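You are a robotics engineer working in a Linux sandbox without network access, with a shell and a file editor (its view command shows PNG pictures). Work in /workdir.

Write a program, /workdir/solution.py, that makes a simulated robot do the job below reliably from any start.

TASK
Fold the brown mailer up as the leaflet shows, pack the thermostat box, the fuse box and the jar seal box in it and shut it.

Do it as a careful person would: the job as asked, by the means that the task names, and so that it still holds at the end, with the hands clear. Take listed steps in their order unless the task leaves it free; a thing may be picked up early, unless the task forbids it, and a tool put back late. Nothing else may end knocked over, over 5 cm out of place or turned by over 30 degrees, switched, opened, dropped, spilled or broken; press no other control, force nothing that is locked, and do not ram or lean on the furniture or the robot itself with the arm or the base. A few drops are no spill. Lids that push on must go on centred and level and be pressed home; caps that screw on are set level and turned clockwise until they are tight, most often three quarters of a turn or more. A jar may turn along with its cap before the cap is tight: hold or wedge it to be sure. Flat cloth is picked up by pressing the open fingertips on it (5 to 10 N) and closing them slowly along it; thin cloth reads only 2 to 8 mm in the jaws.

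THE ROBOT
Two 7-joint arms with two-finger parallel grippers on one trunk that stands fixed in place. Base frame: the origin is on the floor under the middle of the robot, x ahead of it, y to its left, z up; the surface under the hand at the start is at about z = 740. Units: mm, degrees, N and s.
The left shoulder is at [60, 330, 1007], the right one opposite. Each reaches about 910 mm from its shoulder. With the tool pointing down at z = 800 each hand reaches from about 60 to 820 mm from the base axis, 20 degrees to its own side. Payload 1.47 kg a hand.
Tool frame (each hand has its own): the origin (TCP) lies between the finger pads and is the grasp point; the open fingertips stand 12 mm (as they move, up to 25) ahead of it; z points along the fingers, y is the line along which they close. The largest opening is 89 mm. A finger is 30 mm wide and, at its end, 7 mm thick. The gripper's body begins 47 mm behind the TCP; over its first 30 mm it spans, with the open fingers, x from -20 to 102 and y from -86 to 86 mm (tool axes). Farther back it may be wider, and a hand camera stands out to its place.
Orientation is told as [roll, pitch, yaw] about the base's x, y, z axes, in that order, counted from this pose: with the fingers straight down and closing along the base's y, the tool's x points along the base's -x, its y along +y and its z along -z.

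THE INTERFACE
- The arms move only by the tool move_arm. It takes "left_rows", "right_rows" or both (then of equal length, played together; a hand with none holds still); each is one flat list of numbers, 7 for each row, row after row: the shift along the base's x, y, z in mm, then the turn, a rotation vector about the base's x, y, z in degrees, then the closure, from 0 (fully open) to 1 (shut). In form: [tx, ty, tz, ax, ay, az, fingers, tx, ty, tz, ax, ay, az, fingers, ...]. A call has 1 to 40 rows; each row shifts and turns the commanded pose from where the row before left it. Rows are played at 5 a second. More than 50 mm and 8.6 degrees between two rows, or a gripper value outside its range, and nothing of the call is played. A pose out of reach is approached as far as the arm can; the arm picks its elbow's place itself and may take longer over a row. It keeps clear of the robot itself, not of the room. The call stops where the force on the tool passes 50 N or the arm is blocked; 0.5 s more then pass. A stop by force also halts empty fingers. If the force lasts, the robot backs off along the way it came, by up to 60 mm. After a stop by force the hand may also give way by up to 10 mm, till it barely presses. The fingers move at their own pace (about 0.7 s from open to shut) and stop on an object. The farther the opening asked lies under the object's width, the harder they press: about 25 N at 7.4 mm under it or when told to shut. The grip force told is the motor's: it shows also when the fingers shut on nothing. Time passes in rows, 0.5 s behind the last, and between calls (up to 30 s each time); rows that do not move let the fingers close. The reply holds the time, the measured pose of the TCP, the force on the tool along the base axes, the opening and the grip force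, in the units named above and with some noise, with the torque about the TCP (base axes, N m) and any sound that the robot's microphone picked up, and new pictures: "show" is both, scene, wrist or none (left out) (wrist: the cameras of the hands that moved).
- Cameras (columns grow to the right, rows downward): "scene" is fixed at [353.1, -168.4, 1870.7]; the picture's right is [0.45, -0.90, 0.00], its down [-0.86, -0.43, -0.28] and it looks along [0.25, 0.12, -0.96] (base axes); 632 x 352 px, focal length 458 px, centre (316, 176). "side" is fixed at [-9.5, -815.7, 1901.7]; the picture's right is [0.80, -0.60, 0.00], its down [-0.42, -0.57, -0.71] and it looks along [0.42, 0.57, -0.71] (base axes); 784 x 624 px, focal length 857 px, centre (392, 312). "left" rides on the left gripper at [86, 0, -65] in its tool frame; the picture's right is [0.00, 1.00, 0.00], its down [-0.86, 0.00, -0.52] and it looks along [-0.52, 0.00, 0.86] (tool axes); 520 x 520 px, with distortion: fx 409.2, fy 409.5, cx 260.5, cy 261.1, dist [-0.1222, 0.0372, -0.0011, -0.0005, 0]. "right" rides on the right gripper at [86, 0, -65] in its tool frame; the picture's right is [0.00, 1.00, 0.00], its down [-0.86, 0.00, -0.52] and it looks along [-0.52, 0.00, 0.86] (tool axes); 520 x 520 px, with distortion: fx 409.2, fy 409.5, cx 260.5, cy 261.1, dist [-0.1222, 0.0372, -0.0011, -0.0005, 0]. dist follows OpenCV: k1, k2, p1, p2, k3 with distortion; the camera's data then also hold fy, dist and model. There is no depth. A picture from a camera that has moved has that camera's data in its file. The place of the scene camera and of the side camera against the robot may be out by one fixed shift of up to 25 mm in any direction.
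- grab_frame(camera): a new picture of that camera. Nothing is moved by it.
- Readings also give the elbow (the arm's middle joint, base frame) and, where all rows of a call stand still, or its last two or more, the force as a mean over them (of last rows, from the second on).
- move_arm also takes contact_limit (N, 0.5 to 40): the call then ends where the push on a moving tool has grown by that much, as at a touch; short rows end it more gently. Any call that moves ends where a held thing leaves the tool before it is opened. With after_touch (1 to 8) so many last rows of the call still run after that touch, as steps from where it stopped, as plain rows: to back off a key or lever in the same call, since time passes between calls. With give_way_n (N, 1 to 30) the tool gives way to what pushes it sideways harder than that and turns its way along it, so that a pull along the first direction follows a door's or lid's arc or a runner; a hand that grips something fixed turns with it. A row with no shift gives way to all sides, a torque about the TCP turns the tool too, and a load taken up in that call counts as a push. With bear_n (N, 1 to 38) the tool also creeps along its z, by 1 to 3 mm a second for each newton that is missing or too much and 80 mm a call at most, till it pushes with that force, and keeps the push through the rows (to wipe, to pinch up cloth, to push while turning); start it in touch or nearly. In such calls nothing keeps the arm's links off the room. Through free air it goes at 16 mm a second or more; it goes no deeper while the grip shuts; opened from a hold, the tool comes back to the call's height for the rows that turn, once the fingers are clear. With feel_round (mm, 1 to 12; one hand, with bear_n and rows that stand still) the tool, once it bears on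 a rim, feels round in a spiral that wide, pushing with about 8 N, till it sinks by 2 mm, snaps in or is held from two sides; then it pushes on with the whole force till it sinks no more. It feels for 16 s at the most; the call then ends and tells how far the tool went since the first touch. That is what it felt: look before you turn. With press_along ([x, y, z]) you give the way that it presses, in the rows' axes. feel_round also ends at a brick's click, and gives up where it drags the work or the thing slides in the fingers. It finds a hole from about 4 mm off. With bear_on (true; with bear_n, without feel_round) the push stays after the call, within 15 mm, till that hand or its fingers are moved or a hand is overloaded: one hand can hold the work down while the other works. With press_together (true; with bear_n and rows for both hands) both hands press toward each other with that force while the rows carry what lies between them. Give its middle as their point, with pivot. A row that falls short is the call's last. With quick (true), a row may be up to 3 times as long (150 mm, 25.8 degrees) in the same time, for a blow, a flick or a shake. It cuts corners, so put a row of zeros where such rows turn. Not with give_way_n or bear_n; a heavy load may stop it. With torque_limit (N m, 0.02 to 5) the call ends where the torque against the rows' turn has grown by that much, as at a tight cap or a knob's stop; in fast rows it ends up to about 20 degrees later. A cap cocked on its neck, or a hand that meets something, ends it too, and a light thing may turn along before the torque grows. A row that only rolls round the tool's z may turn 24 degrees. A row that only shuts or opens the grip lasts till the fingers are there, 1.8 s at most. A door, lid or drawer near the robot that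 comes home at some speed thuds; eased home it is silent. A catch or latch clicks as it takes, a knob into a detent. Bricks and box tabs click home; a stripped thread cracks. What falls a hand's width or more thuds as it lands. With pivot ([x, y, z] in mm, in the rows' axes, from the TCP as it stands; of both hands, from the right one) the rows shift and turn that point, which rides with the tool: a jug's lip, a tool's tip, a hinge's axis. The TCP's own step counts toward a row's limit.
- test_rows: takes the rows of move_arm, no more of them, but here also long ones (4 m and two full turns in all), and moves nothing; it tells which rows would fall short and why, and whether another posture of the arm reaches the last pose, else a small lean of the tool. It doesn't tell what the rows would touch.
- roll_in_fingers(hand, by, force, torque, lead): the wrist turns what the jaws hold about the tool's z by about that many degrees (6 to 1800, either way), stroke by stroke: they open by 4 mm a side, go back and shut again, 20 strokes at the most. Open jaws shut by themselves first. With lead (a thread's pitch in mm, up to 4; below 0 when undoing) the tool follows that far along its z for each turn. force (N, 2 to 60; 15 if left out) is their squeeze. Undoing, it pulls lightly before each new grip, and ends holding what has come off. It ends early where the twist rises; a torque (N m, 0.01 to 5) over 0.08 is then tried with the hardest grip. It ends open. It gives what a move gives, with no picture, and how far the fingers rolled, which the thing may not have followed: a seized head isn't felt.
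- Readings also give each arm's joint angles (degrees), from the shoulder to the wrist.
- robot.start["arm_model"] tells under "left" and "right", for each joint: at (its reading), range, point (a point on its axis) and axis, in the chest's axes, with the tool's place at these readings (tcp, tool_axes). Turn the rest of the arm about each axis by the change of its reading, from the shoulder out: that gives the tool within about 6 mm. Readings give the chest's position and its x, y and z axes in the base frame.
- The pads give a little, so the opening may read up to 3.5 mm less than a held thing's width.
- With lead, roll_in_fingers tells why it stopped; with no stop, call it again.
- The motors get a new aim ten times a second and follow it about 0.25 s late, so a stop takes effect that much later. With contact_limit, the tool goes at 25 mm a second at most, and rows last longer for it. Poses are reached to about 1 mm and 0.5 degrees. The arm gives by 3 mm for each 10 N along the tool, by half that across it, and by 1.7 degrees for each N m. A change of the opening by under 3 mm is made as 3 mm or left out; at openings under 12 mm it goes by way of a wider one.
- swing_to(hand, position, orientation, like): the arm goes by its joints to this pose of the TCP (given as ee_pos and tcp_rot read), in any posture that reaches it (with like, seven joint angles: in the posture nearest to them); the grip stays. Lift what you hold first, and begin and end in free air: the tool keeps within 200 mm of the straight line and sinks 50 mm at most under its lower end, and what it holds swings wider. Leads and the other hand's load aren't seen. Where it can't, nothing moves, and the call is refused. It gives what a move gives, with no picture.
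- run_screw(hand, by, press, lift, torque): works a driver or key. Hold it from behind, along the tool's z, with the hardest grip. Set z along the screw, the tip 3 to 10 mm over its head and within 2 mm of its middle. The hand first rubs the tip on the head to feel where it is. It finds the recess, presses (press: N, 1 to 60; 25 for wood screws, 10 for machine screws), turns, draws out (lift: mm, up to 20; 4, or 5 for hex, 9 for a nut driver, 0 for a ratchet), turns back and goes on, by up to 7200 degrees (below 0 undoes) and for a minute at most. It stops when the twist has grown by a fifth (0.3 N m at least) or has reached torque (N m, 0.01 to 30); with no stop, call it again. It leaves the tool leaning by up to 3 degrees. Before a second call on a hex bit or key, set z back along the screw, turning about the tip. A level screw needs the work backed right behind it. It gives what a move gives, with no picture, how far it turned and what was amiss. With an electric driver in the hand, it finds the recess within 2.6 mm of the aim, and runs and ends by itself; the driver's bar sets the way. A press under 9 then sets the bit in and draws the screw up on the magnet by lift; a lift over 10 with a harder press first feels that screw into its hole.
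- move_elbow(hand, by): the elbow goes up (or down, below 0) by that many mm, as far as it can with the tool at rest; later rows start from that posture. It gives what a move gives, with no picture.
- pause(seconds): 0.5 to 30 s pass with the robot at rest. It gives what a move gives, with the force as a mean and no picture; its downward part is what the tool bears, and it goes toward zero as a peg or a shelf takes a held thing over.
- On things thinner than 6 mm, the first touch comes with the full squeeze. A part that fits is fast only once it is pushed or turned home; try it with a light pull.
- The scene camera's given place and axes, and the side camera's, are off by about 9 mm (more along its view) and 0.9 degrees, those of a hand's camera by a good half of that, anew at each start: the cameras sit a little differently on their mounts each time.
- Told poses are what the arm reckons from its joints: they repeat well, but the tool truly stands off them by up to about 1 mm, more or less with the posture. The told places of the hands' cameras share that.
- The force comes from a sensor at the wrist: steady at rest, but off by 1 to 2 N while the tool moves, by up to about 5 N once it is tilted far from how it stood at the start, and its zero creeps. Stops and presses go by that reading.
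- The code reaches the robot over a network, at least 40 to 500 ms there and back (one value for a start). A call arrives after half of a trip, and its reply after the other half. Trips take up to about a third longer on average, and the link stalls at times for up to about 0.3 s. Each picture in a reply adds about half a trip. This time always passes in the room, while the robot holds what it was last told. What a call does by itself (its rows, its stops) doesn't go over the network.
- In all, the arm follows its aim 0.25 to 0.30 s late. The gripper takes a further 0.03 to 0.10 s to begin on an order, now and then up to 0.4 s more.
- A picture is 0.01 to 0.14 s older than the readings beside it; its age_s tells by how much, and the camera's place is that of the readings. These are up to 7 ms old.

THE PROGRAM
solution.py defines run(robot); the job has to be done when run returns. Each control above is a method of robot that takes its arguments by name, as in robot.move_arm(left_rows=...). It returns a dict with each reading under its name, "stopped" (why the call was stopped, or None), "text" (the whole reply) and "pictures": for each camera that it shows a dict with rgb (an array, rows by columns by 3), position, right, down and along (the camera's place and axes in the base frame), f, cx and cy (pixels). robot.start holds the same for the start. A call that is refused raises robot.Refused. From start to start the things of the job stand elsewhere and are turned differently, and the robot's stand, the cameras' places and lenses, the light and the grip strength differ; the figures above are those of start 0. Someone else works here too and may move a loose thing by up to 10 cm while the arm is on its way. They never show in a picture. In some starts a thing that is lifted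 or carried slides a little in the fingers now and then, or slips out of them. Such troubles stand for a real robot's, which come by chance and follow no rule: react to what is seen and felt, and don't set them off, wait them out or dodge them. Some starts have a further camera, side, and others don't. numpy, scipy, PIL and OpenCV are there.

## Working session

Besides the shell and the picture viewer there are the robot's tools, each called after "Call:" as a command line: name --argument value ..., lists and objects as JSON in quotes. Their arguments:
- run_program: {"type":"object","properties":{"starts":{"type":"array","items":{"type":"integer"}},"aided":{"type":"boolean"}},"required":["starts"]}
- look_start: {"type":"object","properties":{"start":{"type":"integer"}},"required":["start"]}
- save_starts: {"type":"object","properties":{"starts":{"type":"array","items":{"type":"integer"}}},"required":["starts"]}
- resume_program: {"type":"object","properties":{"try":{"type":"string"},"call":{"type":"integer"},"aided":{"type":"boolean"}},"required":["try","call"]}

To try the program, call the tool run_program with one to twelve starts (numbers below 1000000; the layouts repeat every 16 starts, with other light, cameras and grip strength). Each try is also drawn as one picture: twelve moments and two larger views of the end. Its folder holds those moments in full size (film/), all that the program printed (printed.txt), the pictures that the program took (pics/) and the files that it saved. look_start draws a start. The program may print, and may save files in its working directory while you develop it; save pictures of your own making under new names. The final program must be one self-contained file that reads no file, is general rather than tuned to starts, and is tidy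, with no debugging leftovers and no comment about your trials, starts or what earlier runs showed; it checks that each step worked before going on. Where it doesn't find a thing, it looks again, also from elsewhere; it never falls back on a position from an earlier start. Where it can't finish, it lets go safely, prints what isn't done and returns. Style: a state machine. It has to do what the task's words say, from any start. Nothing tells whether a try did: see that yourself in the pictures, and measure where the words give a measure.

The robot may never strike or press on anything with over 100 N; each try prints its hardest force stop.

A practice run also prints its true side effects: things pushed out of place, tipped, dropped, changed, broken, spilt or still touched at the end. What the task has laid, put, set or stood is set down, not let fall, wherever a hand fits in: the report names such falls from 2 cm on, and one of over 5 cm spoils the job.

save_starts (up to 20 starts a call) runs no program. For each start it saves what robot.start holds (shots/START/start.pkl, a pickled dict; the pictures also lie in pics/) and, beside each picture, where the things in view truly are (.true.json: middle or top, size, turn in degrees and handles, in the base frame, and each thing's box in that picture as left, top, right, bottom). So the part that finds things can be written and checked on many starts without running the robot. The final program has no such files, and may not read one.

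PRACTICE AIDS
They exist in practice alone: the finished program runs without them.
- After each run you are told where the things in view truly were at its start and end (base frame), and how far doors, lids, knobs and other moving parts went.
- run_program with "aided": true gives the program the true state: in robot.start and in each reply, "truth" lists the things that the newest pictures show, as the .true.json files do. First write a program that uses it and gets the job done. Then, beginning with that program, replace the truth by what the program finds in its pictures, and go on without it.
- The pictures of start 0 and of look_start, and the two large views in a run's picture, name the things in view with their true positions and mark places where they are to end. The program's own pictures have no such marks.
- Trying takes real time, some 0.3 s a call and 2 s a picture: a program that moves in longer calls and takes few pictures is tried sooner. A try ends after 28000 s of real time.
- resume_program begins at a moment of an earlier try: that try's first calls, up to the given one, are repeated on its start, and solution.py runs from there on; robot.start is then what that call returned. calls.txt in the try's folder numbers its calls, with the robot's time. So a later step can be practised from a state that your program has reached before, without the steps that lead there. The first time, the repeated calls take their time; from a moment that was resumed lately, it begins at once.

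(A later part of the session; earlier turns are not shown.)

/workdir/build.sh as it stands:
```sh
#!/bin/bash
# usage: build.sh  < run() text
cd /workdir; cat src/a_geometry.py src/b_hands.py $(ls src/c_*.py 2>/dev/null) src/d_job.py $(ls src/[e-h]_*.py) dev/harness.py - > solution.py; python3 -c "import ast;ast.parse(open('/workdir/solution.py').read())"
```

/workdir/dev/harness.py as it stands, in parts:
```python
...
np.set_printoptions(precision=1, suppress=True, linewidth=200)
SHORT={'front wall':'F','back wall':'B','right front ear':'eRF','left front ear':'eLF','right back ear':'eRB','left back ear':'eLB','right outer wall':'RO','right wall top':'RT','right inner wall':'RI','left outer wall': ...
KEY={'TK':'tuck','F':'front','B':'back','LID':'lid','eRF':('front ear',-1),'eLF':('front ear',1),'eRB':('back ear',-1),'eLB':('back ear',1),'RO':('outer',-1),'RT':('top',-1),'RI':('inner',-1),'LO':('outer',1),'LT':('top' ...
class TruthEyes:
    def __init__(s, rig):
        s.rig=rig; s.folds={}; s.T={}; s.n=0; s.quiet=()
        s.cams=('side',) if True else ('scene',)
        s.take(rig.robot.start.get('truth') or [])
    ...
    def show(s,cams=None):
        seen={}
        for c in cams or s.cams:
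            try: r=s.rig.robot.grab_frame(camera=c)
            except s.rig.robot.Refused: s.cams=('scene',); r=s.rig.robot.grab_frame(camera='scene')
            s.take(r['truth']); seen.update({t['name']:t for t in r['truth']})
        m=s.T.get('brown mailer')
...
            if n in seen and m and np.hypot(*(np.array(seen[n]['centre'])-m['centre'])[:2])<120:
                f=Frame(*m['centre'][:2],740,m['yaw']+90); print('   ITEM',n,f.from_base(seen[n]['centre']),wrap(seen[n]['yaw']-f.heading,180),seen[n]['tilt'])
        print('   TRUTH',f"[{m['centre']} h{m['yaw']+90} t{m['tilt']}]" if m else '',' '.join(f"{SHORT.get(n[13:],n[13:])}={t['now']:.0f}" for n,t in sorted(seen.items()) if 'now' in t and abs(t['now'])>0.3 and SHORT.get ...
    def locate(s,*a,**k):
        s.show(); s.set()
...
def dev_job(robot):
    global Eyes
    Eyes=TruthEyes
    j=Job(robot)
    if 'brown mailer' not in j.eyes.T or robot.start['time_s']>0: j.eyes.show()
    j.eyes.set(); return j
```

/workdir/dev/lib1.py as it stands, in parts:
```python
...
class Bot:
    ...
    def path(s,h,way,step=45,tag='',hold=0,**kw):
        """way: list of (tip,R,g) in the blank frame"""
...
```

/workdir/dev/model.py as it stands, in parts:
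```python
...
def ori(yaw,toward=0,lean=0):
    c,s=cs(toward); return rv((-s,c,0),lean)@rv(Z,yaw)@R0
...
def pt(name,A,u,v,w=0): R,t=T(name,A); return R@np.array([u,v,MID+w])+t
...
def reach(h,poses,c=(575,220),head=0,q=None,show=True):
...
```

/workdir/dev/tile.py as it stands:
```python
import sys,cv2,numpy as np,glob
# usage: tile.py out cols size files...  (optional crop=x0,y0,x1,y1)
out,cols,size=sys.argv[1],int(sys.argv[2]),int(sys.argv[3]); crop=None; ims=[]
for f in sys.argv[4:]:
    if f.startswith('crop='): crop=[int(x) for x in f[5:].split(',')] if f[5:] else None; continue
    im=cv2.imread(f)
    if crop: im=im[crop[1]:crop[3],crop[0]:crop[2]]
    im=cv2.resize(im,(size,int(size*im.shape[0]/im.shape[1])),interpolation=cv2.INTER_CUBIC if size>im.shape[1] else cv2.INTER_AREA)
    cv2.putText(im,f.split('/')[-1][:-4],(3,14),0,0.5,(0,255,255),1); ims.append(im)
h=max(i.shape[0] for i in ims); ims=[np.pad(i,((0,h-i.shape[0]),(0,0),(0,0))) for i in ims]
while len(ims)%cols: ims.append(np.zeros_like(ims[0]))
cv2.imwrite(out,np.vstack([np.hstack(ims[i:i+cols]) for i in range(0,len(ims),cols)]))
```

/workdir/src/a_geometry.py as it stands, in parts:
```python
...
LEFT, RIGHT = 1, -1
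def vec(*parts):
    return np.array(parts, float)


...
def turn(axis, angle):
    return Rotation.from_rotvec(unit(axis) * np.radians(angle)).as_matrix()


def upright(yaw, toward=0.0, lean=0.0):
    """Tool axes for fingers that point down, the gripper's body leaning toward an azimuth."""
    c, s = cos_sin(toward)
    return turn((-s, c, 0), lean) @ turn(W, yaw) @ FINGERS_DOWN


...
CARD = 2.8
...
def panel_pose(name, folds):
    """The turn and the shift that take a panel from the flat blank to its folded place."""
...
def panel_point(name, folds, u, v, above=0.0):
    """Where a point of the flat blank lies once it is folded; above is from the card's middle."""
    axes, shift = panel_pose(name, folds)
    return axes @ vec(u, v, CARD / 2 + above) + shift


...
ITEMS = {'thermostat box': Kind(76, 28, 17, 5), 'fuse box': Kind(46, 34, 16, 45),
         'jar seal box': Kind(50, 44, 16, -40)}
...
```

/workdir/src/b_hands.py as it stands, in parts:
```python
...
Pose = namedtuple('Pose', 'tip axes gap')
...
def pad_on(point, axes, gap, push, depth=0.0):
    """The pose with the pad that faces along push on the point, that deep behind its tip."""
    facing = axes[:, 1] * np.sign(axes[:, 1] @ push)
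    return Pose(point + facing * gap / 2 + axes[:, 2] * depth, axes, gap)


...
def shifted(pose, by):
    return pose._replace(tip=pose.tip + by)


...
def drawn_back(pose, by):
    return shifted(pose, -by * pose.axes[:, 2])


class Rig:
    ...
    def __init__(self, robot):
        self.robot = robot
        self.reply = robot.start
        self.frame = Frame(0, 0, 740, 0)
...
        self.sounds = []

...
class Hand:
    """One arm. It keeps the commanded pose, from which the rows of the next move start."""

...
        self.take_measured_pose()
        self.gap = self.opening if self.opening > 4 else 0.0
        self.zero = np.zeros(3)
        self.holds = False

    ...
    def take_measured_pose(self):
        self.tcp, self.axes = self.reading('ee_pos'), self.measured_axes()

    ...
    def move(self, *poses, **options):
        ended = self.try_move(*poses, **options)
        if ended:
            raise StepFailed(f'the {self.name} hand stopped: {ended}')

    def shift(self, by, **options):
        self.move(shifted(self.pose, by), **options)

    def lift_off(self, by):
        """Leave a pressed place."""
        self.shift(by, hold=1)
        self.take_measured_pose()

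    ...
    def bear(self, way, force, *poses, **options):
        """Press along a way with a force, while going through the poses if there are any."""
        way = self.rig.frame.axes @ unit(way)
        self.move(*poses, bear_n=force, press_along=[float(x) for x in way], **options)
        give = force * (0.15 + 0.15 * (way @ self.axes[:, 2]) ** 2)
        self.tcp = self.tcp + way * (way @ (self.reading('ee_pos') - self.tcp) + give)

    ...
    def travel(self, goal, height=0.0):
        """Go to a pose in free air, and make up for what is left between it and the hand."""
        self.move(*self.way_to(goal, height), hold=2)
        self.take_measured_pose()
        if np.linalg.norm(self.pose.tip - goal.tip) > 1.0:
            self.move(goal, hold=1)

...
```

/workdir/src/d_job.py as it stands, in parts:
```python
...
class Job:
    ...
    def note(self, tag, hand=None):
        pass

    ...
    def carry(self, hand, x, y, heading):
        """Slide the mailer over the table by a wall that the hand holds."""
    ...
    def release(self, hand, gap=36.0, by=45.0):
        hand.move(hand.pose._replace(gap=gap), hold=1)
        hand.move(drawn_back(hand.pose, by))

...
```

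```bash
cd /workdir; cat > src/f_lid.py <<'EOF'

    # ------------------------------------------------------------------ the lid

    def tuck_grip(self, hand, fold, gap=0.0):
        """The pose in which a hand pinches its own end of the tuck flap."""
        folds = {'back': 90, 'lid': self.lid, 'tuck': fold}
        axes = turn(W, hand.side * 72) @ upright(180 + 90 * hand.side, 0, 90)
        return Pose(panel_point('tuck', folds, 228, hand.side * 56), panel_pose('tuck', folds)[0] @ axes, gap)

    def hold_tuck(self, hand, fold):
        grip = self.tuck_grip(hand, fold, 46.0)
        hand.travel(drawn_back(grip, 60), 190)
        hand.move(grip, step=12)
        hand.move(grip._replace(gap=0.0), step=4, hold=3)
        self.note('tuck held', hand)

    def crease_tuck(self, hand):
        hand.move(*[shifted(self.tuck_grip(hand, fold), -4 * W) for fold in np.arange(0, 116, 5.0)], hold=2)
        self.note('creased', hand); self.eyes.show()
        hand.move(*[self.tuck_grip(hand, fold) for fold in np.arange(110, 49, -7.5)], hold=1)

    def fold_wing(self, hand):
        """Sweep a wing round its hinge with one finger and squeeze it to the lid."""
        folds = {'back': 90, 'lid': self.lid}
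        axes = turn(V, -self.lid) @ upright(hand.side * 90, hand.side * 90, 75)

        def at(inward, outward, gap=50.0):
            return pad_on(panel_point('lid', folds, 157, hand.side * (81 + outward), inward), axes, gap, U)

        hand.travel(at(-34, 80), 150)
        hand.move(at(-34, 27), step=15)
        hand.move(at(-14, 27), at(6, 21), at(17, 11), step=7, hold=1)
        self.note('swept', hand); self.eyes.show()
        hand.move(at(21, 0), at(21, -24), step=7)
        hand.move(at(9, -24, 10.5), step=4, hold=3)
        self.note('wing squeezed', hand); self.eyes.show()
        hand.move(at(21, -24), step=6, hold=1)
        hand.move(at(21, 8), at(10, 80), step=15)
        self.eyes.show()
EOF
python3 - <<'EOF'
p='/workdir/src/b_hands.py'; s=open(p).read()
s=s.replace("""        self.left = Hand(self, 'left', vec(60, 330, 1007))
        self.right = Hand(self, 'right', vec(60, -330, 1007))""","""        self.left = Hand(self, 'left', LEFT)
        self.right = Hand(self, 'right', RIGHT)""")
s=s.replace("""    def __init__(self, rig, name, shoulder):
        self.rig, self.name, self.shoulder = rig, name, shoulder""","""    def __init__(self, rig, name, side):
        self.rig, self.name, self.side = rig, name, side
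        self.shoulder = vec(60, side * 330, 1007)""")
open(p,'w').write(s)
p='/workdir/dev/harness.py'; s=open(p).read()
s=s.replace("'lid':'LID',","'lid':'LID','tuck flap':'TK',").replace("KEY={","KEY={'TK':'tuck',")
s=s.replace("if 'now' in t and abs(t['now'])>0.3","if 'now' in t and abs(t['now'])>0.3 and SHORT.get(n[13:]) not in s.quiet").replace("s.n=0","s.n=0; s.quiet=()").replace("for n in ITEMS:","for n in ITEMS if 'items' not in s.quiet else ():")
open(p,'w').write(s)
EOF
./build.sh <<'EOF'
def run(robot):
    j=dev_job(robot); L,R=j.left,j.right; j.eyes.cams=('scene',); j.lid=-6
    j.eyes.quiet='items LO LT LI RO RT RI eRF eRB eLF eLB F B'.split()
    j.hold_tuck(R,0); j.eyes.show()
    j.fold_wing(L)
    j.crease_tuck(R); j.eyes.show()
    j.hold_tuck(L,50); j.release(R,40,70)
    j.fold_wing(R)
    j.release(L,40,70); j.eyes.show(('scene','side'))
EOF
```

```text
(no output)
```

Call:
resume_program --try "041_start0" --call 247 --aided true

```text
start 0: the program crashed; ended at 570 s after 29 calls; force stops 0; side effects: parcel flap is still touched; picture: runs/042_start0/film.png
truly, at the start (base frame, mm): brown mailer middle [551.0, 137.0, 741.0], turned -112.0 degrees; thermostat box middle [724.0, -325.0, 758.0], turned -130.0 degrees; brown mailer inside top [555.0, 135.0, 743.0], turned -112.0 degrees; fuse box middle [663.0, -273.0, 758.0], turned -130.0 degrees; jar seal box middle [602.0, -222.0, 758.0], turned -130.0 degrees; brown mailer front wall middle [480.0, 166.0, 741.0], turned to 0.0 degrees (shut 90.0, open 0.0); brown mailer right front ear middle [438.0, 63.0, 741.0], turned to -0.0 degrees (shut 90.0, open 0.0); brown mailer left front ear middle [523.0, 268.0, 741.0], turned to -0.0 degrees (shut 90.0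, open 0.0); brown mailer right outer wall middle [505.0, 23.0, 741.0], turned to -0.0 degrees (shut 90.0, open 0.0); brown mailer right wall top middle [493.0, -7.0, 741.0], turned to -0.0 degrees (shut 90.0, open 0.0); brown mailer left outer wall middle [598.0, 250.0, 741.0], turned to -0.0 degrees (shut 90.0, open 0.0); brown mailer back wall middle [624.0, 107.0, 741.0], turned to -0.0 degrees (shut 90.0, open 0.0); brown mailer right inner wall middle [481.0, -36.0, 741.0], turned to -0.0 degrees (shut 90.0, open 0.0); brown mailer left wall top middle [610.0, 280.0, 741.0], turned to -0.0 degrees (shut 90.0, open 0.0); brown mailer right back ear middle [580.0, 5.0, 741.0], turned to 0.0 degrees (shut 90.0, open 0.0); brown mailer left back ear middle [664.0, 210.0, 741.0], turned to 0.0 degrees (shut 90.0, open 0.0)
truly, at the end (base frame, mm): brown mailer middle [594.0, 119.0, 742.0], turned -75.0 degrees; thermostat box middle [593.0, 124.0, 752.0], turned -165.0 degrees; brown mailer inside top [598.0, 120.0, 743.0], turned -75.0 degrees; fuse box middle [581.0, 166.0, 751.0], turned -165.0 degrees; jar seal box middle [605.0, 78.0, 751.0], turned -166.0 degrees; brown mailer left lid wing middle [600.0, 222.0, 846.0], turned to 41.2 degrees (shut 90.0, open 0.0); brown mailer tuck flap middle [619.0, 125.0, 912.0], turned to 41.6 degrees (shut 90.0, open 0.0); brown mailer right lid wing middle [664.0, 31.0, 847.0], turned to 1.2 degrees (shut 90.0, open 0.0); brown mailer lid middle [639.0, 131.0, 847.0], turned to 1.9 degrees (shut 90.0, open 0.0); brown mailer left wall top middle [571.0, 206.0, 799.0], turned to 94.7 degrees (shut 90.0, open 0.0); brown mailer left inner wall middle [572.0, 202.0, 771.0], turned to 84.6 degrees (shut 90.0, open 0.0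); brown mailer left outer wall middle [570.0, 209.0, 771.0], turned to 89.5 degrees (shut 90.0, open 0.0); brown mailer left front ear middle [544.0, 199.0, 769.0], turned to 89.4 degrees (shut 90.0, open 0.0); brown mailer right wall top middle [617.0, 32.0, 799.0], turned to 94.8 degrees (shut 90.0, open 0.0); brown mailer right back ear middle [643.0, 39.0, 769.0], turned to 89.4 degrees (shut 90.0, open 0.0); brown mailer back wall middle [641.0, 131.0, 771.0], turned to 90.6 degrees (shut 90.0, open 0.0)
truly, parts that move: brown mailer front wall turns from 90 (shut) to 0 (open) degrees: 0 at the start, 0 to 89.4 on the way, 89.4 at the end; brown mailer right front ear turns from 90 (shut) to 0 (open) degrees: -0 at the start, -0 to 89.4 on the way, 89.4 at the end; brown mailer left front ear turns from 90 (shut) to 0 (open) degrees: -0 at the start, -0 to 89.4 on the way, 89.4 at the end; brown mailer right outer wall turns from 90 (shut) to 0 (open) degrees: -0 at the start, -0 to 89.5 on the way, 89.5 at the end; brown mailer right wall top turns from 90 (shut) to 0 (open) degrees: -0 at the start, -0 to 94.8 on the way, 94.8 at the end; brown mailer left outer wall turns from 90 (shut) to 0 (open) degrees: -0 at the start, -0 to 89.5 on the way, 89.5 at the end; brown mailer back wall turns from 90 (shut) to 0 (open) degrees: -0 at the start, -0 to 90.7 on the way, 90.6 at the end; brown mailer right inner wall turns from 90 (shut) to 0 (open) degrees: -0 at the start, -0 to 84.5 on the way, 84.5 at the end
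   ITEM thermostat box [ 3.7  6.2 11. ] 0.0 0
   ITEM fuse box [ 3.  49.9 11. ] 0.0 0
   ITEM jar seal box [  3.2 -42.3  11. ] -1.0 0
   TRUTH [[579.0, 115.0, 741.0] h15.0 t0] B=89 F=89 LT=95 LID=-6 eRB=89 eRF=89 RI=84 wR=1 RO=90 RT=95 TK=-1
tuck held t=514 r tip [ 62.2 -56.1 178.7] F [ 0.1 -0.  -0.2] gap 2.7 
   TRUTH [[579.0, 115.0, 742.0] h15.0 t0] wL=-8 LID=-6 wR=1
swept t=529 l tip [ 62.1  94.1 107.9] F [2.9 1.2 0.3] gap 51.7 
   TRUTH [[575.0, 108.0, 742.0] h17.0 t0] wL=42 LID=-7 wR=1 TK=1
wing squeezed t=534 l tip [ 50.5  59.9 107.6] F [ 2.3  2.3 -0.9] gap 30.4 
   TRUTH [[582.0, 111.0, 742.0] h15.0 t0] wL=76 LID=-6 wR=1
   TRUTH [[578.0, 113.0, 742.0] h15.0 t0] wL=41 LID=-7 wR=1 TK=1
creased t=545 r tip [ 35.  -56.1 142.4] F [0.3 0.  1. ] gap 3.0 
   TRUTH [[621.0, 126.0, 743.0] h15.0 t1] wL=41 LID=15 wR=1 TK=91
   TRUTH [[596.0, 119.0, 742.0] h15.0 t0] wL=41 LID=2 wR=1 TK=41
tuck held t=560 l tip [ 41.7  55.5 173.5] F [ 3.4 -2.6  3.5] gap 3.0 
Traceback (most recent call last):
  File "solution.py", line 729, in run
    j.fold_wing(R)
    ~~~~~~~~~~~^^^
  File "solution.py", line 664, in fold_wing
    hand.travel(at(-34, 80), 150)
    ~~~~~~~~~~~^^^^^^^^^^^^^^^^^^
  File "solution.py", line 352, in travel
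    self.move(*self.way_to(goal, height), hold=2)
    ~~~~~~~~~^^^^^^^^^^^^^^^^^^^^^^^^^^^^^^^^^^^^
  File "solution.py", line 289, in move
    raise StepFailed(f'the {self.name} hand stopped: {ended}')
<run_path>.StepFailed: the right hand stopped: out of reach
```

```bash
cd /workdir; ls runs/042_start0/pics | tail -16 | grep png; f=$(ls runs/042_start0/pics/*.png | tail -6 | head -4); python3 dev/tile.py v/t.png 2 600 crop=40,10,300,190 $f
```

```text
303_scene.png
304_side.png
310_scene.png
315_scene.png
318_scene.png
321_scene.png
323_scene.png
325_scene.png
```

View /workdir/v/t.png

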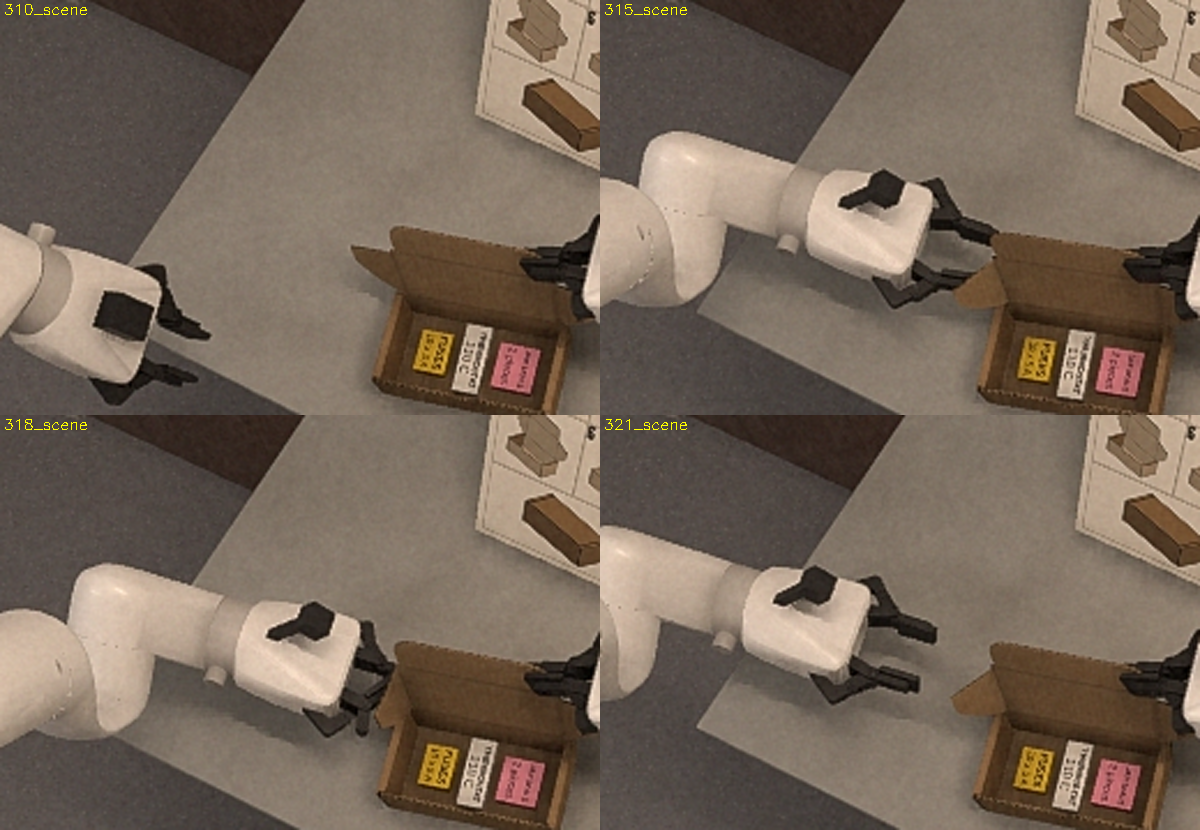

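```bash
cd /workdir
cat > src/f_lid.py <<'EOF'

    # ------------------------------------------------------------------ the lid

    def hold_side_wall(self, hand):
        grip = Pose(vec(-6, hand.side * 89.6, 45), upright(180, 180, 40), 36.0)
        hand.travel(drawn_back(grip, 60), 0)
        hand.move(grip, step=12)
        hand.move(grip._replace(gap=0.0), step=4, hold=3)
        self.note('wall held', hand)

    def crease_tuck(self, hand):
        """Pinch the end of the tuck flap and roll it round its hinge."""
        def grip(fold, gap=0.0):
            folds = {'back': 90, 'lid': self.lid, 'tuck': fold}
            axes = turn(W, hand.side * 72) @ upright(180 + 90 * hand.side, 0, 90)
            return Pose(panel_point('tuck', folds, 228, hand.side * 56), panel_pose('tuck', folds)[0] @ axes, gap)

        hand.travel(drawn_back(grip(0, 46.0), 60), 190)
        hand.move(grip(0, 46.0), step=12)
        hand.move(grip(0), step=4, hold=3)
        self.note('tuck held', hand)
        hand.move(*[grip(fold) for fold in np.arange(0, 126, 6.25)], hold=2)
        self.note('creased', hand); self.eyes.show()
        hand.move(*[grip(fold) for fold in np.arange(117, 70, -7.5)], hold=1)
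        self.release(hand, 24.0, 95.0)
        self.eyes.show()

    def fold_wing(self, hand):
        """Sweep a wing round its hinge with the shut fingers, then squeeze it to the lid."""
        folds = {'back': 90, 'lid': self.lid}
        axes = turn(V, -self.lid) @ upright(hand.side * 90, hand.side * 90, 75)

        def at(inward, outward, gap):
            return pad_on(panel_point('lid', folds, 161, hand.side * (81 + outward), inward), axes, gap, U)

        hand.travel(at(-34, 85, 0.0), 130)
        hand.move(at(-34, 34, 0.0), step=15)
        hand.move(*[at(*place, 0.0) for place in ((-12, 34), (10, 30), (26, 19), (32, 3), (30, -12), (22, -26))],
                  step=7, hold=1)
        self.note('swept', hand); self.eyes.show()
        hand.move(at(30, 0, 0.0), at(28, 32, 0.0), at(28, 32, 56.0), step=12, hold=2)
        self.eyes.show()
        hand.move(at(30, 0, 56.0), at(28, -24, 56.0), step=7)
        hand.move(at(9, -24, 10.5), step=4, hold=3)
        self.note('wing squeezed', hand); self.eyes.show()
        hand.move(at(26, -24, 50.0), step=6, hold=1)
        hand.move(at(26, 8, 50.0), at(20, 70, 50.0), step=15)
        self.eyes.show()
EOF
./build.sh <<'EOF'
def run(robot):
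    j=dev_job(robot); L,R=j.left,j.right; j.eyes.cams=('scene',); j.lid=-6
    j.eyes.quiet='items LO LT LI RO RT RI eRF eRB eLF eLB F B'.split()
    j.hold_side_wall(L)
    j.crease_tuck(R)
    j.fold_wing(R)
    j.hold_side_wall(R); j.release(L,36,70); j.eyes.locate()
    j.fold_wing(L)
    j.eyes.show(('side',))
EOF
```

```text
(no output)
```

Call:
resume_program --try "041_start0" --call 247 --aided true

```text
start 0: the program crashed; ended at 543 s after 17 calls; force stops 0; side effects: parcel left side is still touched; parcel left inner is still touched; picture: runs/043_start0/film.png
truly, at the start (base frame, mm): brown mailer middle [551.0, 137.0, 741.0], turned -112.0 degrees; thermostat box middle [724.0, -325.0, 758.0], turned -130.0 degrees; brown mailer inside top [555.0, 135.0, 743.0], turned -112.0 degrees; fuse box middle [663.0, -273.0, 758.0], turned -130.0 degrees; jar seal box middle [602.0, -222.0, 758.0], turned -130.0 degrees; brown mailer front wall middle [480.0, 166.0, 741.0], turned to 0.0 degrees (shut 90.0, open 0.0); brown mailer right front ear middle [438.0, 63.0, 741.0], turned to -0.0 degrees (shut 90.0, open 0.0); brown mailer left front ear middle [523.0, 268.0, 741.0], turned to -0.0 degrees (shut 90.0, open 0.0); brown mailer right outer wall middle [505.0, 23.0, 741.0], turned to -0.0 degrees (shut 90.0, open 0.0); brown mailer right wall top middle [493.0, -7.0, 741.0], turned to -0.0 degrees (shut 90.0, open 0.0); brown mailer left outer wall middle [598.0, 250.0, 741.0], turned to -0.0 degrees (shut 90.0, open 0.0); brown mailer back wall middle [624.0, 107.0, 741.0], turned to -0.0 degrees (shut 90.0, open 0.0); brown mailer right inner wall middle [481.0, -36.0, 741.0], turned to -0.0 degrees (shut 90.0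, open 0.0); brown mailer left wall top middle [610.0, 280.0, 741.0], turned to -0.0 degrees (shut 90.0, open 0.0); brown mailer right back ear middle [580.0, 5.0, 741.0], turned to 0.0 degrees (shut 90.0, open 0.0); brown mailer left back ear middle [664.0, 210.0, 741.0], turned to 0.0 degrees (shut 90.0, open 0.0)
truly, at the end (base frame, mm): brown mailer middle [579.0, 115.0, 742.0], turned -75.0 degrees; thermostat box middle [581.0, 121.0, 752.0], turned -164.0 degrees; brown mailer inside top [583.0, 116.0, 743.0], turned -75.0 degrees; fuse box middle [569.0, 163.0, 751.0], turned -165.0 degrees; jar seal box middle [593.0, 74.0, 751.0], turned -165.0 degrees; brown mailer left wall top middle [556.0, 202.0, 800.0], turned to 94.5 degrees (shut 90.0, open 0.0); brown mailer left front ear middle [529.0, 194.0, 769.0], turned to 89.4 degrees (shut 90.0, open 0.0); brown mailer left inner wall middle [556.0, 199.0, 771.0], turned to 85.9 degrees (shut 90.0, open 0.0); brown mailer left outer wall middle [555.0, 205.0, 771.0], turned to 89.6 degrees (shut 90.0, open 0.0); brown mailer left lid wing middle [608.0, 229.0, 847.0], turned to -8.5 degrees (shut 90.0, open 0.0); brown mailer right lid wing middle [659.0, 29.0, 847.0], turned to 0.0 degrees (shut 90.0, open 0.0); brown mailer front wall middle [532.0, 102.0, 770.0], turned to 89.4 degrees (shut 90.0, open 0.0); brown mailer back wall middle [627.0, 127.0, 771.0], turned to 89.3 degrees (shut 90.0, open 0.0); brown mailer lid middle [632.0, 129.0, 847.0], turned to -5.4 degrees (shut 90.0, open 0.0); brown mailer tuck flap middle [616.0, 124.0, 907.0], turned to 65.8 degrees (shut 90.0, open 0.0); brown mailer right wall top middle [603.0, 27.0, 799.0], turned to 94.8 degrees (shut 90.0, open 0.0)
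truly, parts that move: brown mailer front wall turns from 90 (shut) to 0 (open) degrees: 0 at the start, 0 to 89.4 on the way, 89.4 at the end; brown mailer right front ear turns from 90 (shut) to 0 (open) degrees: -0 at the start, -0 to 89.4 on the way, 89.4 at the end; brown mailer left front ear turns from 90 (shut) to 0 (open) degrees: -0 at the start, -0 to 89.4 on the way, 89.4 at the end; brown mailer right outer wall turns from 90 (shut) to 0 (open) degrees: -0 at the start, -0 to 89.5 on the way, 89.5 at the end; brown mailer right wall top turns from 90 (shut) to 0 (open) degrees: -0 at the start, -0 to 94.8 on the way, 94.8 at the end; brown mailer left outer wall turns from 90 (shut) to 0 (open) degrees: -0 at the start, -0 to 89.6 on the way, 89.6 at the end; brown mailer back wall turns from 90 (shut) to 0 (open) degrees: -0 at the start, -0 to 89.4 on the way, 89.3 at the end; brown mailer right inner wall turns from 90 (shut) to 0 (open) degrees: -0 at the start, -0 to 84.5 on the way, 84.5 at the end
   ITEM thermostat box [ 3.7  6.2 11. ] 0.0 0
   ITEM fuse box [ 3.  49.9 11. ] 0.0 0
   ITEM jar seal box [  3.2 -42.3  11. ] -1.0 0
   TRUTH [[579.0, 115.0, 741.0] h15.0 t0] B=89 F=89 wL=-8 LT=95 LID=-6 eRF=89 RI=84 wR=1 RO=90 RT=95 TK=-1
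wall held t=506 l tip [-5.5 90.1 45.3] F [-0.3 -1.   0.6] gap 9.5 
tuck held t=525 r tip [ 60.8 -56.5 178.9] F [ 0.1 -0.2 -0.2] gap 2.7 
creased t=531 r tip [ 35.6 -56.6 141.3] F [-1.2  1.8  0. ] gap 3.0 
   TRUTH [[580.0, 114.0, 743.0] h15.0 t0] wL=-8 LID=-4 wR=-1 TK=124
   TRUTH [[579.0, 115.0, 742.0] h15.0 t0] wL=-8 LID=-5 TK=66
Traceback (most recent call last):
  File "solution.py", line 736, in run
    j.fold_wing(R)
    ~~~~~~~~~~~^^^
  File "solution.py", line 670, in fold_wing
    hand.travel(at(-34, 85, 0.0), 130)
    ~~~~~~~~~~~^^^^^^^^^^^^^^^^^^^^^^^
  File "solution.py", line 352, in travel
    self.move(*self.way_to(goal, height), hold=2)
    ~~~~~~~~~^^^^^^^^^^^^^^^^^^^^^^^^^^^^^^^^^^^^
  File "solution.py", line 289, in move
    raise StepFailed(f'the {self.name} hand stopped: {ended}')
<run_path>.StepFailed: the right hand stopped: out of reach
```

```bash
cd /workdir; tail -3 runs/043_start0/calls.txt
./build.sh <<'EOF'
def run(robot):
    j=dev_job(robot); L,R=j.left,j.right; j.eyes.cams=('scene',); j.lid=-6
    j.eyes.quiet='items LO LT LI RO RT RI eRF eRB eLF eLB F B'.split()
    L.gap=0.; L.take_measured_pose()
    j.carry(L,580,115,3); j.eyes.locate()
    j.fold_wing(R)
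    j.hold_side_wall(R); j.release(L,36,70); j.eyes.locate()
    j.fold_wing(L)
    j.eyes.show(('side',))
EOF
```

```text
262 536.8 s move_arm
263 537.1 s grab_frame
264 542.6 s move_arm
```

Call:
resume_program --try "043_start0" --call 263 --aided true

```text
start 0: the program ran to its end; ended at 606 s after 34 calls; force stops 0; side effects: parcel right side is still touched; parcel right inner is still touched; picture: runs/044_start0/film.png
truly, at the start (base frame, mm): brown mailer middle [551.0, 137.0, 741.0], turned -112.0 degrees; thermostat box middle [724.0, -325.0, 758.0], turned -130.0 degrees; brown mailer inside top [555.0, 135.0, 743.0], turned -112.0 degrees; fuse box middle [663.0, -273.0, 758.0], turned -130.0 degrees; jar seal box middle [602.0, -222.0, 758.0], turned -130.0 degrees; brown mailer front wall middle [480.0, 166.0, 741.0], turned to 0.0 degrees (shut 90.0, open 0.0); brown mailer right front ear middle [438.0, 63.0, 741.0], turned to -0.0 degrees (shut 90.0, open 0.0); brown mailer left front ear middle [523.0, 268.0, 741.0], turned to -0.0 degrees (shut 90.0, open 0.0); brown mailer right outer wall middle [505.0, 23.0, 741.0], turned to -0.0 degrees (shut 90.0, open 0.0); brown mailer right wall top middle [493.0, -7.0, 741.0], turned to -0.0 degrees (shut 90.0, open 0.0); brown mailer left outer wall middle [598.0, 250.0, 741.0], turned to -0.0 degrees (shut 90.0, open 0.0); brown mailer back wall middle [624.0, 107.0, 741.0], turned to -0.0 degrees (shut 90.0, open 0.0); brown mailer right inner wall middle [481.0, -36.0, 741.0], turned to -0.0 degrees (shut 90.0, open 0.0); brown mailer left wall top middle [610.0, 280.0, 741.0], turned to -0.0 degrees (shut 90.0, open 0.0); brown mailer right back ear middle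 [580.0, 5.0, 741.0], turned to 0.0 degrees (shut 90.0, open 0.0); brown mailer left back ear middle [664.0, 210.0, 741.0], turned to 0.0 degrees (shut 90.0, open 0.0)
truly, at the end (base frame, mm): brown mailer middle [579.0, 114.0, 742.0], turned -87.0 degrees; thermostat box middle [583.0, 120.0, 752.0], turned -177.0 degrees; brown mailer inside top [583.0, 115.0, 743.0], turned -87.0 degrees; fuse box middle [580.0, 163.0, 751.0], turned -177.0 degrees; jar seal box middle [585.0, 73.0, 751.0], turned -177.0 degrees; brown mailer right wall top middle [584.0, 25.0, 799.0], turned to 94.1 degrees (shut 90.0, open 0.0); brown mailer right front ear middle [556.0, 23.0, 769.0], turned to 89.4 degrees (shut 90.0, open 0.0); brown mailer right inner wall middle [583.0, 28.0, 771.0], turned to 86.4 degrees (shut 90.0, open 0.0); brown mailer right outer wall middle [584.0, 21.0, 771.0], turned to 89.7 degrees (shut 90.0, open 0.0); brown mailer right back ear middle [612.0, 26.0, 769.0], turned to 89.4 degrees (shut 90.0, open 0.0); brown mailer right lid wing middle [617.0, 34.0, 849.0], turned to 88.0 degrees (shut 90.0, open 0.0); brown mailer left lid wing middle [609.0, 199.0, 849.0], turned to 88.7 degrees (shut 90.0, open 0.0); brown mailer front wall middle [530.0, 112.0, 770.0], turned to 89.6 degrees (shut 90.0, open 0.0); brown mailer left wall top middle [575.0, 205.0, 799.0], turned to 92.8 degrees (shut 90.0, open 0.0); brown mailer back wall middle [628.0, 117.0, 771.0], turned to 89.5 degrees (shut 90.0, open 0.0); brown mailer lid middle [634.0, 117.0, 847.0], turned to -6.3 degrees (shut 90.0, open 0.0)
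truly, parts that move: brown mailer front wall turns from 90 (shut) to 0 (open) degrees: 0 at the start, 0 to 89.6 on the way, 89.6 at the end; brown mailer right front ear turns from 90 (shut) to 0 (open) degrees: -0 at the start, -0 to 89.7 on the way, 89.4 at the end; brown mailer left front ear turns from 90 (shut) to 0 (open) degrees: -0 at the start, -0 to -0 on the way, -0 at the end; brown mailer right outer wall turns from 90 (shut) to 0 (open) degrees: -0 at the start, -0 to 90.2 on the way, 89.7 at the end; brown mailer right wall top turns from 90 (shut) to 0 (open) degrees: -0 at the start, -0 to 94.8 on the way, 94.1 at the end; brown mailer left outer wall turns from 90 (shut) to 0 (open) degrees: -0 at the start, -0 to 90.3 on the way, 89.5 at the end; brown mailer back wall turns from 90 (shut) to 0 (open) degrees: -0 at the start, -0 to 89.5 on the way, 89.5 at the end; brown mailer right inner wall turns from 90 (shut) to 0 (open) degrees: -0 at the start, -0 to 86.5 on the way, 86.4 at the end
   ITEM thermostat box [ 3.5  5.3 12. ] 1.0 0
   ITEM fuse box [ 2.8 49.  11. ] 0.0 0
   ITEM jar seal box [  2.9 -43.2  11. ] 0.0 0
   TRUTH [[579.0, 115.0, 742.0] h15.0 t0] B=89 F=89 LI=86 wL=-8 LO=90 LT=94 LID=-5 RO=90 RT=95 TK=66
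   TRUTH [[580.0, 114.0, 742.0] h3.0 t0] wL=-8 LID=-5 TK=66
swept t=551 r tip [ 32.6 -56.3 115.1] F [-0.7 -2.5  0.7] gap 0.0 
   TRUTH [[581.0, 116.0, 742.0] h4.0 t0] wL=-8 LID=-8 wR=144 TK=66
   TRUTH [[580.0, 115.0, 742.0] h3.0 t0] wL=-8 LID=-7 wR=76
wing squeezed t=560 r tip [ 50.8 -57.1 113. ] F [ 0.3  0.1 -0.2] gap 11.0 
   TRUTH [[580.0, 114.0, 742.0] h3.0 t0] wL=-8 LID=-6 wR=163 TK=66
   TRUTH [[580.0, 115.0, 742.0] h3.0 t0] wL=-8 LID=-7 wR=88
wall held t=575 r tip [ -5.8 -90.1  44.8] F [-0.  -0.6  0. ] gap 9.5 
   TRUTH [[579.0, 114.0, 742.0] h3.0 t0] wL=-8 wR=88
swept t=592 l tip [ 31.9  56.2 116. ] F [1.7 0.1 0.9] gap 0.0 
   TRUTH [[580.0, 114.0, 742.0] h2.0 t0] wL=144 LID=-8 wR=88 TK=66
   TRUTH [[579.0, 114.0, 742.0] h3.0 t0] wL=76 wR=88
wing squeezed t=600 l tip [ 50.   57.4 113.1] F [ 3.  -2.6  0.8] gap 11.0 
   TRUTH [[579.0, 115.0, 742.0] h3.0 t0] wL=164 LID=-5 wR=88 TK=66
   TRUTH [[579.0, 115.0, 742.0] h3.0 t0] wL=89 LID=-6 wR=88
   TRUTH [[579.0, 114.0, 742.0] h3.0 t0] wL=89 LID=-6 wR=88
```

```bash
cd /workdir; tail -1 runs/044_start0/calls.txt
cat >> src/f_lid.py <<'EOF'

    def shut_lid(self, hand, holder):
        """Take the lid and the bent tuck flap between the fingertips and lead the flap in."""
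        def on_lid(lid, behind):
            return panel_point('lid', {'back': 90, 'lid': lid}, 202.5 - behind, 0, -CARD / 2)

        def wedge(lid, skew):
            first, second = np.radians([skew, 60 - skew])
            depth = 31 * np.cos(second)
            gap = depth * (np.tan(first) + np.tan(second)) + CARD / 2 * (1 / np.cos(first) + 1 / np.cos(second))
            return pad_on(on_lid(lid, depth / np.cos(first)), upright(270, 180, lid - skew), gap, -U)

        closed = wedge(self.lid, 0)
        wide = shifted(closed._replace(gap=54.0), -2 * U)
        hand.travel(drawn_back(wide, 55), 215)
        hand.move(drawn_back(wide, 3), step=6)
        hand.move(closed, step=4, hold=2)
        self.note('wedge', hand); self.eyes.show()
        hand.move(*[wedge(lid, 0) for lid in np.linspace(self.lid, 22, 8)[1:]], hold=1)
        self.note('22', hand); self.eyes.show()
        self.release(holder, 24.0, 70.0)
        holder.shift(vec(-40, holder.side * 120, 40))
        hand.move(*[wedge(lid, 28 * (lid - 22) / 44) for lid in np.linspace(22, 66, 16)[1:]], hold=1)
        self.note('66', hand); self.eyes.show(('scene', hand.name))
        poses = [pad_on(on_lid(67, 30), upright(270, 180, lean), gap, -U)
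                 for lean, gap in ((32, 38), (24, 44), (16, 50), (8, 54), (0, 56))]
        hand.move(*poses, hold=1)
        self.note('let go', hand); self.eyes.show(('scene', hand.name))
        hand.move(*[pad_on(on_lid(lid, 30), upright(270), 56.0, -U) for lid in np.linspace(67, 88, 9)[1:]], hold=1)
        self.note('88', hand); self.eyes.show(('scene', hand.name))
        hand.move(Pose(on_lid(88, 22), upright(270), 0.0), step=4, hold=2)
        for force in (6, 14, 24):
            hand.bear(-W, force, hold=5)
            self.note(f'pressed {force}', hand); self.eyes.show()
        hand.lift_off(60 * W)
        self.eyes.show(('scene', 'side', hand.name))
EOF
./build.sh <<'EOF'
def run(robot):
    j=dev_job(robot); L,R=j.left,j.right; j.eyes.cams=('side',); j.lid=-6
    j.eyes.quiet='items LO LT LI RO RT RI eRF eRB eLF eLB F B'.split()
    R.gap=0.; R.take_measured_pose()
    j.shut_lid(L,R)
    L.shift(vec(-60,200,60)); robot.pause(seconds=5); j.eyes.show(('scene','side'))
EOF
```

```text
297 605.2 s grab_frame
```

Call:
resume_program --try "044_start0" --call 297 --aided true

```text
start 0: the program crashed; ended at 633 s after 13 calls; force stops 0; side effects: parcel lid is still touched; parcel flap is still touched; picture: runs/045_start0/film.png
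truly, at the start (base frame, mm): brown mailer middle [551.0, 137.0, 741.0], turned -112.0 degrees; thermostat box middle [724.0, -325.0, 758.0], turned -130.0 degrees; brown mailer inside top [555.0, 135.0, 743.0], turned -112.0 degrees; fuse box middle [663.0, -273.0, 758.0], turned -130.0 degrees; jar seal box middle [602.0, -222.0, 758.0], turned -130.0 degrees; brown mailer front wall middle [480.0, 166.0, 741.0], turned to 0.0 degrees (shut 90.0, open 0.0); brown mailer right front ear middle [438.0, 63.0, 741.0], turned to -0.0 degrees (shut 90.0, open 0.0); brown mailer left front ear middle [523.0, 268.0, 741.0], turned to -0.0 degrees (shut 90.0, open 0.0); brown mailer right outer wall middle [505.0, 23.0, 741.0], turned to -0.0 degrees (shut 90.0, open 0.0); brown mailer right wall top middle [493.0, -7.0, 741.0], turned to -0.0 degrees (shut 90.0, open 0.0); brown mailer left outer wall middle [598.0, 250.0, 741.0], turned to -0.0 degrees (shut 90.0, open 0.0); brown mailer back wall middle [624.0, 107.0, 741.0], turned to -0.0 degrees (shut 90.0, open 0.0); brown mailer right inner wall middle [481.0, -36.0, 741.0], turned to -0.0 degrees (shut 90.0, open 0.0); brown mailer left wall top middle [610.0, 280.0, 741.0], turned to -0.0 degrees (shut 90.0, open 0.0); brown mailer right back ear middle [580.0, 5.0, 741.0], turned to 0.0 degrees (shut 90.0, open 0.0); brown mailer left back ear middle [664.0, 210.0, 741.0], turned to 0.0 degrees (shut 90.0, open 0.0)
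truly, at the end (base frame, mm): brown mailer middle [582.0, 115.0, 741.0], turned -87.0 degrees; thermostat box middle [585.0, 122.0, 751.0], turned -177.0 degrees; brown mailer inside top [586.0, 116.0, 743.0], turned -87.0 degrees; fuse box middle [581.0, 165.0, 751.0], turned -177.0 degrees; jar seal box middle [587.0, 73.0, 751.0], turned -178.0 degrees; brown mailer tuck flap middle [550.0, 114.0, 837.0], turned to 113.9 degrees (shut 90.0, open 0.0); brown mailer lid middle [593.0, 116.0, 830.0], turned to 48.1 degrees (shut 90.0, open 0.0); brown mailer front wall middle [532.0, 113.0, 770.0], turned to 89.6 degrees (shut 90.0, open 0.0); brown mailer right lid wing middle [584.0, 33.0, 814.0], turned to 88.0 degrees (shut 90.0, open 0.0); brown mailer left lid wing middle [576.0, 198.0, 814.0], turned to 88.6 degrees (shut 90.0, open 0.0); brown mailer right wall top middle [586.0, 25.0, 799.0], turned to 93.2 degrees (shut 90.0, open 0.0); brown mailer left wall top middle [577.0, 205.0, 799.0], turned to 92.7 degrees (shut 90.0, open 0.0); brown mailer back wall middle [630.0, 118.0, 771.0], turned to 91.3 degrees (shut 90.0, open 0.0); brown mailer right front ear middle [558.0, 24.0, 769.0], turned to 89.4 degrees (shut 90.0, open 0.0); brown mailer right inner wall middle [586.0, 29.0, 771.0], turned to 86.1 degrees (shut 90.0, open 0.0); brown mailer left inner wall middle [577.0, 202.0, 771.0], turned to 86.5 degrees (shut 90.0, open 0.0)
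truly, parts that move: brown mailer front wall turns from 90 (shut) to 0 (open) degrees: 0 at the start, 0 to 89.6 on the way, 89.6 at the end; brown mailer right front ear turns from 90 (shut) to 0 (open) degrees: -0 at the start, -0 to 89.4 on the way, 89.4 at the end; brown mailer left front ear turns from 90 (shut) to 0 (open) degrees: -0 at the start, -0 to 89.8 on the way, 89.4 at the end; brown mailer right outer wall turns from 90 (shut) to 0 (open) degrees: -0 at the start, -0 to 90.2 on the way, 89.5 at the end; brown mailer right wall top turns from 90 (shut) to 0 (open) degrees: -0 at the start, -0 to 94.8 on the way, 93.2 at the end; brown mailer left outer wall turns from 90 (shut) to 0 (open) degrees: -0 at the start, -0 to 90.3 on the way, 89.5 at the end; brown mailer back wall turns from 90 (shut) to 0 (open) degrees: -0 at the start, -0 to 91.3 on the way, 91.3 at the end; brown mailer right inner wall turns from 90 (shut) to 0 (open) degrees: -0 at the start, -0 to 86.1 on the way, 86.1 at the end
   ITEM thermostat box [ 4.3  5.8 12. ] 0.0 0
   ITEM fuse box [ 3.6 48.9 11. ] 0.0 0
   ITEM jar seal box [  3.8 -41.3  11. ] 0.0 0
   TRUTH [[579.0, 114.0, 742.0] h3.0 t0] B=90 F=90 eLB=89 LI=86 wL=89 LO=90 LT=93 LID=-6 wR=88 RO=90 RT=94
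wedge t=620 l tip [ 43.5   0.3 142.5] F [-0.6 -0.7  4.1] gap 30.8 
   TRUTH [[579.0, 114.0, 742.0] h3.0 t0] wL=89 LID=-5 wR=88 TK=114
22 t=623 l tip [  5.5   0.2 129.5] F [ 0.2 -1.4  4.1] gap 30.4 
   TRUTH [[579.0, 115.0, 742.0] h3.0 t0] wL=89 LID=20 wR=88 TK=118
Traceback (most recent call last):
  File "solution.py", line 771, in run
    j.shut_lid(L,R)
    ~~~~~~~~~~^^^^^
  File "solution.py", line 705, in shut_lid
    hand.move(*[wedge(lid, 28 * (lid - 22) / 44) for lid in np.linspace(22, 66, 16)[1:]], hold=1)
    ~~~~~~~~~^^^^^^^^^^^^^^^^^^^^^^^^^^^^^^^^^^^^^^^^^^^^^^^^^^^^^^^^^^^^^^^^^^^^^^^^^^^^^^^^^^^^
  File "solution.py", line 289, in move
    raise StepFailed(f'the {self.name} hand stopped: {ended}')
<run_path>.StepFailed: the left hand stopped: out of reach
```

```bash
cd /workdir; cat > v/t_close.py <<'EOF'
import sys; sys.path.insert(0,'/workdir/dev')
from model import *
for h in('left','right'):
  for yaw in (270,90):
   for c in ((579,115),(550,115),(610,160)):
    poses=[]
    for lid,skew in ((-6,0),(22,0),(40,11),(52,19),(66,28)):
        poses.append((pt('LID',dict(B=90,LID=lid),180,0),ori(yaw,180,lid-skew),31))
    r=reach(h,poses,c=c,head=3,show=False)
    print(h,yaw,c,[f'{e:.0f}/{a:.0f}' for q,e,a in r],np.round(r[0][0]),np.round(r[3][0]),np.round(r[-1][0]))
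print(KIN['left'].lim.T)
EOF
python3 v/t_close.py
```

```text
left 270 (579, 115) ['0/0', '0/0', '0/0', '0/0', '0/0'] [ 19.  37.   1.  76.   2.  73. 112.] [ 41.  11. -19. 132. -54.  13. 167.] [ 83.  22. -62. 136. -53.  -1. 175.]
left 270 (550, 115) ['0/0', '0/0', '0/0', '0/0', '0/0'] [ 20.  31.   1.  86.   2.  69. 112.] [ 38.   7. -14. 136. -60.  15. 174.] [ 97.  23. -74. 142. -50.  -2. 175.]
left 270 (610, 160) ['0/0', '0/0', '0/0', '0/0', '0/0'] [ 14.  41.   2.  69.   1.  76. 108.] [ 36.  13. -21. 131. -48.   9. 156.] [ 68.  22. -55. 133. -60.  -4. 175.]
left 90 (579, 115) ['0/0', '0/0', '0/0', '0/0', '0/0'] [ 13.  37.   9.  76.  -3.  73. -65.] [ 31.  11.  -8. 131. -57.  15. -10.] [ 37.  12. -14. 132. -82.  14.  14.]
left 90 (550, 115) ['0/0', '0/0', '0/0', '0/0', '0/0'] [ 14.  31.   9.  86.  -2.  69. -65.] [ 29.   7.  -4. 136. -62.  16.  -5.] [ 32.   8.  -7. 136. -85.  16.  18.]
left 90 (610, 160) ['0/0', '0/0', '0/0', '0/0', '0/0'] [ 19.  41.  -6.  69.   6.  76. -75.] [ 47.  14. -31. 132. -40.   7. -29.] [ 66.  21. -54. 133. -64.  -3.  -2.]
right 270 (579, 115) ['39/1', '0/0', '0/0', '0/0', '0/0'] [ 36.  63.   4.  32.   0.  89. -56.] [ 60.  32. -17. 101. -31.  27. -20.] [ 67.  33. -24. 105. -40.  21.  -8.]
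right 270 (550, 115) ['18/1', '0/0', '0/0', '0/0', '0/0'] [ 37.  65.   4.  27.   0.  92. -54.] [ 63.  29. -17. 106. -35.  27. -15.] [ 70.  30. -24. 109. -45.  22.  -2.]
right 270 (610, 160) ['84/3', '0/0', '0/0', '0/0', '0/0'] [ 37.  64.   3.  31.   0.  87. -54.] [ 59.  42. -16.  85. -24.  33. -25.] [ 65.  42. -22.  91. -31.  26. -16.]
right 90 (579, 115) ['38/1', '0/0', '0/0', '0/0', '0/0'] [ 36.  65.   3.  29.   0.  90. 124.] [ 60.  32. -17. 101. -31.  27. 160.] [ 67.  33. -24. 105. -40.  21. 172.]
right 90 (550, 115) ['19/1', '0/0', '0/0', '0/0', '0/0'] [ 37.  63.   4.  31.   0.  90. 126.] [ 62.  29. -17. 106. -35.  27. 165.] [ 74.  31. -29. 110. -41.  21. 175.]
right 90 (610, 160) ['84/3', '0/0', '0/0', '0/0', '0/0'] [ 37.  64.   3.  31.   0.  87. 126.] [ 59.  42. -15.  85. -24.  33. 155.] [ 65.  42. -22.  91. -31.  26. 164.]
[[-175. -116. -175.   -3. -175.  -95. -175.]
 [ 175.  118.  175.  181.  175.  178.  175.]]
```

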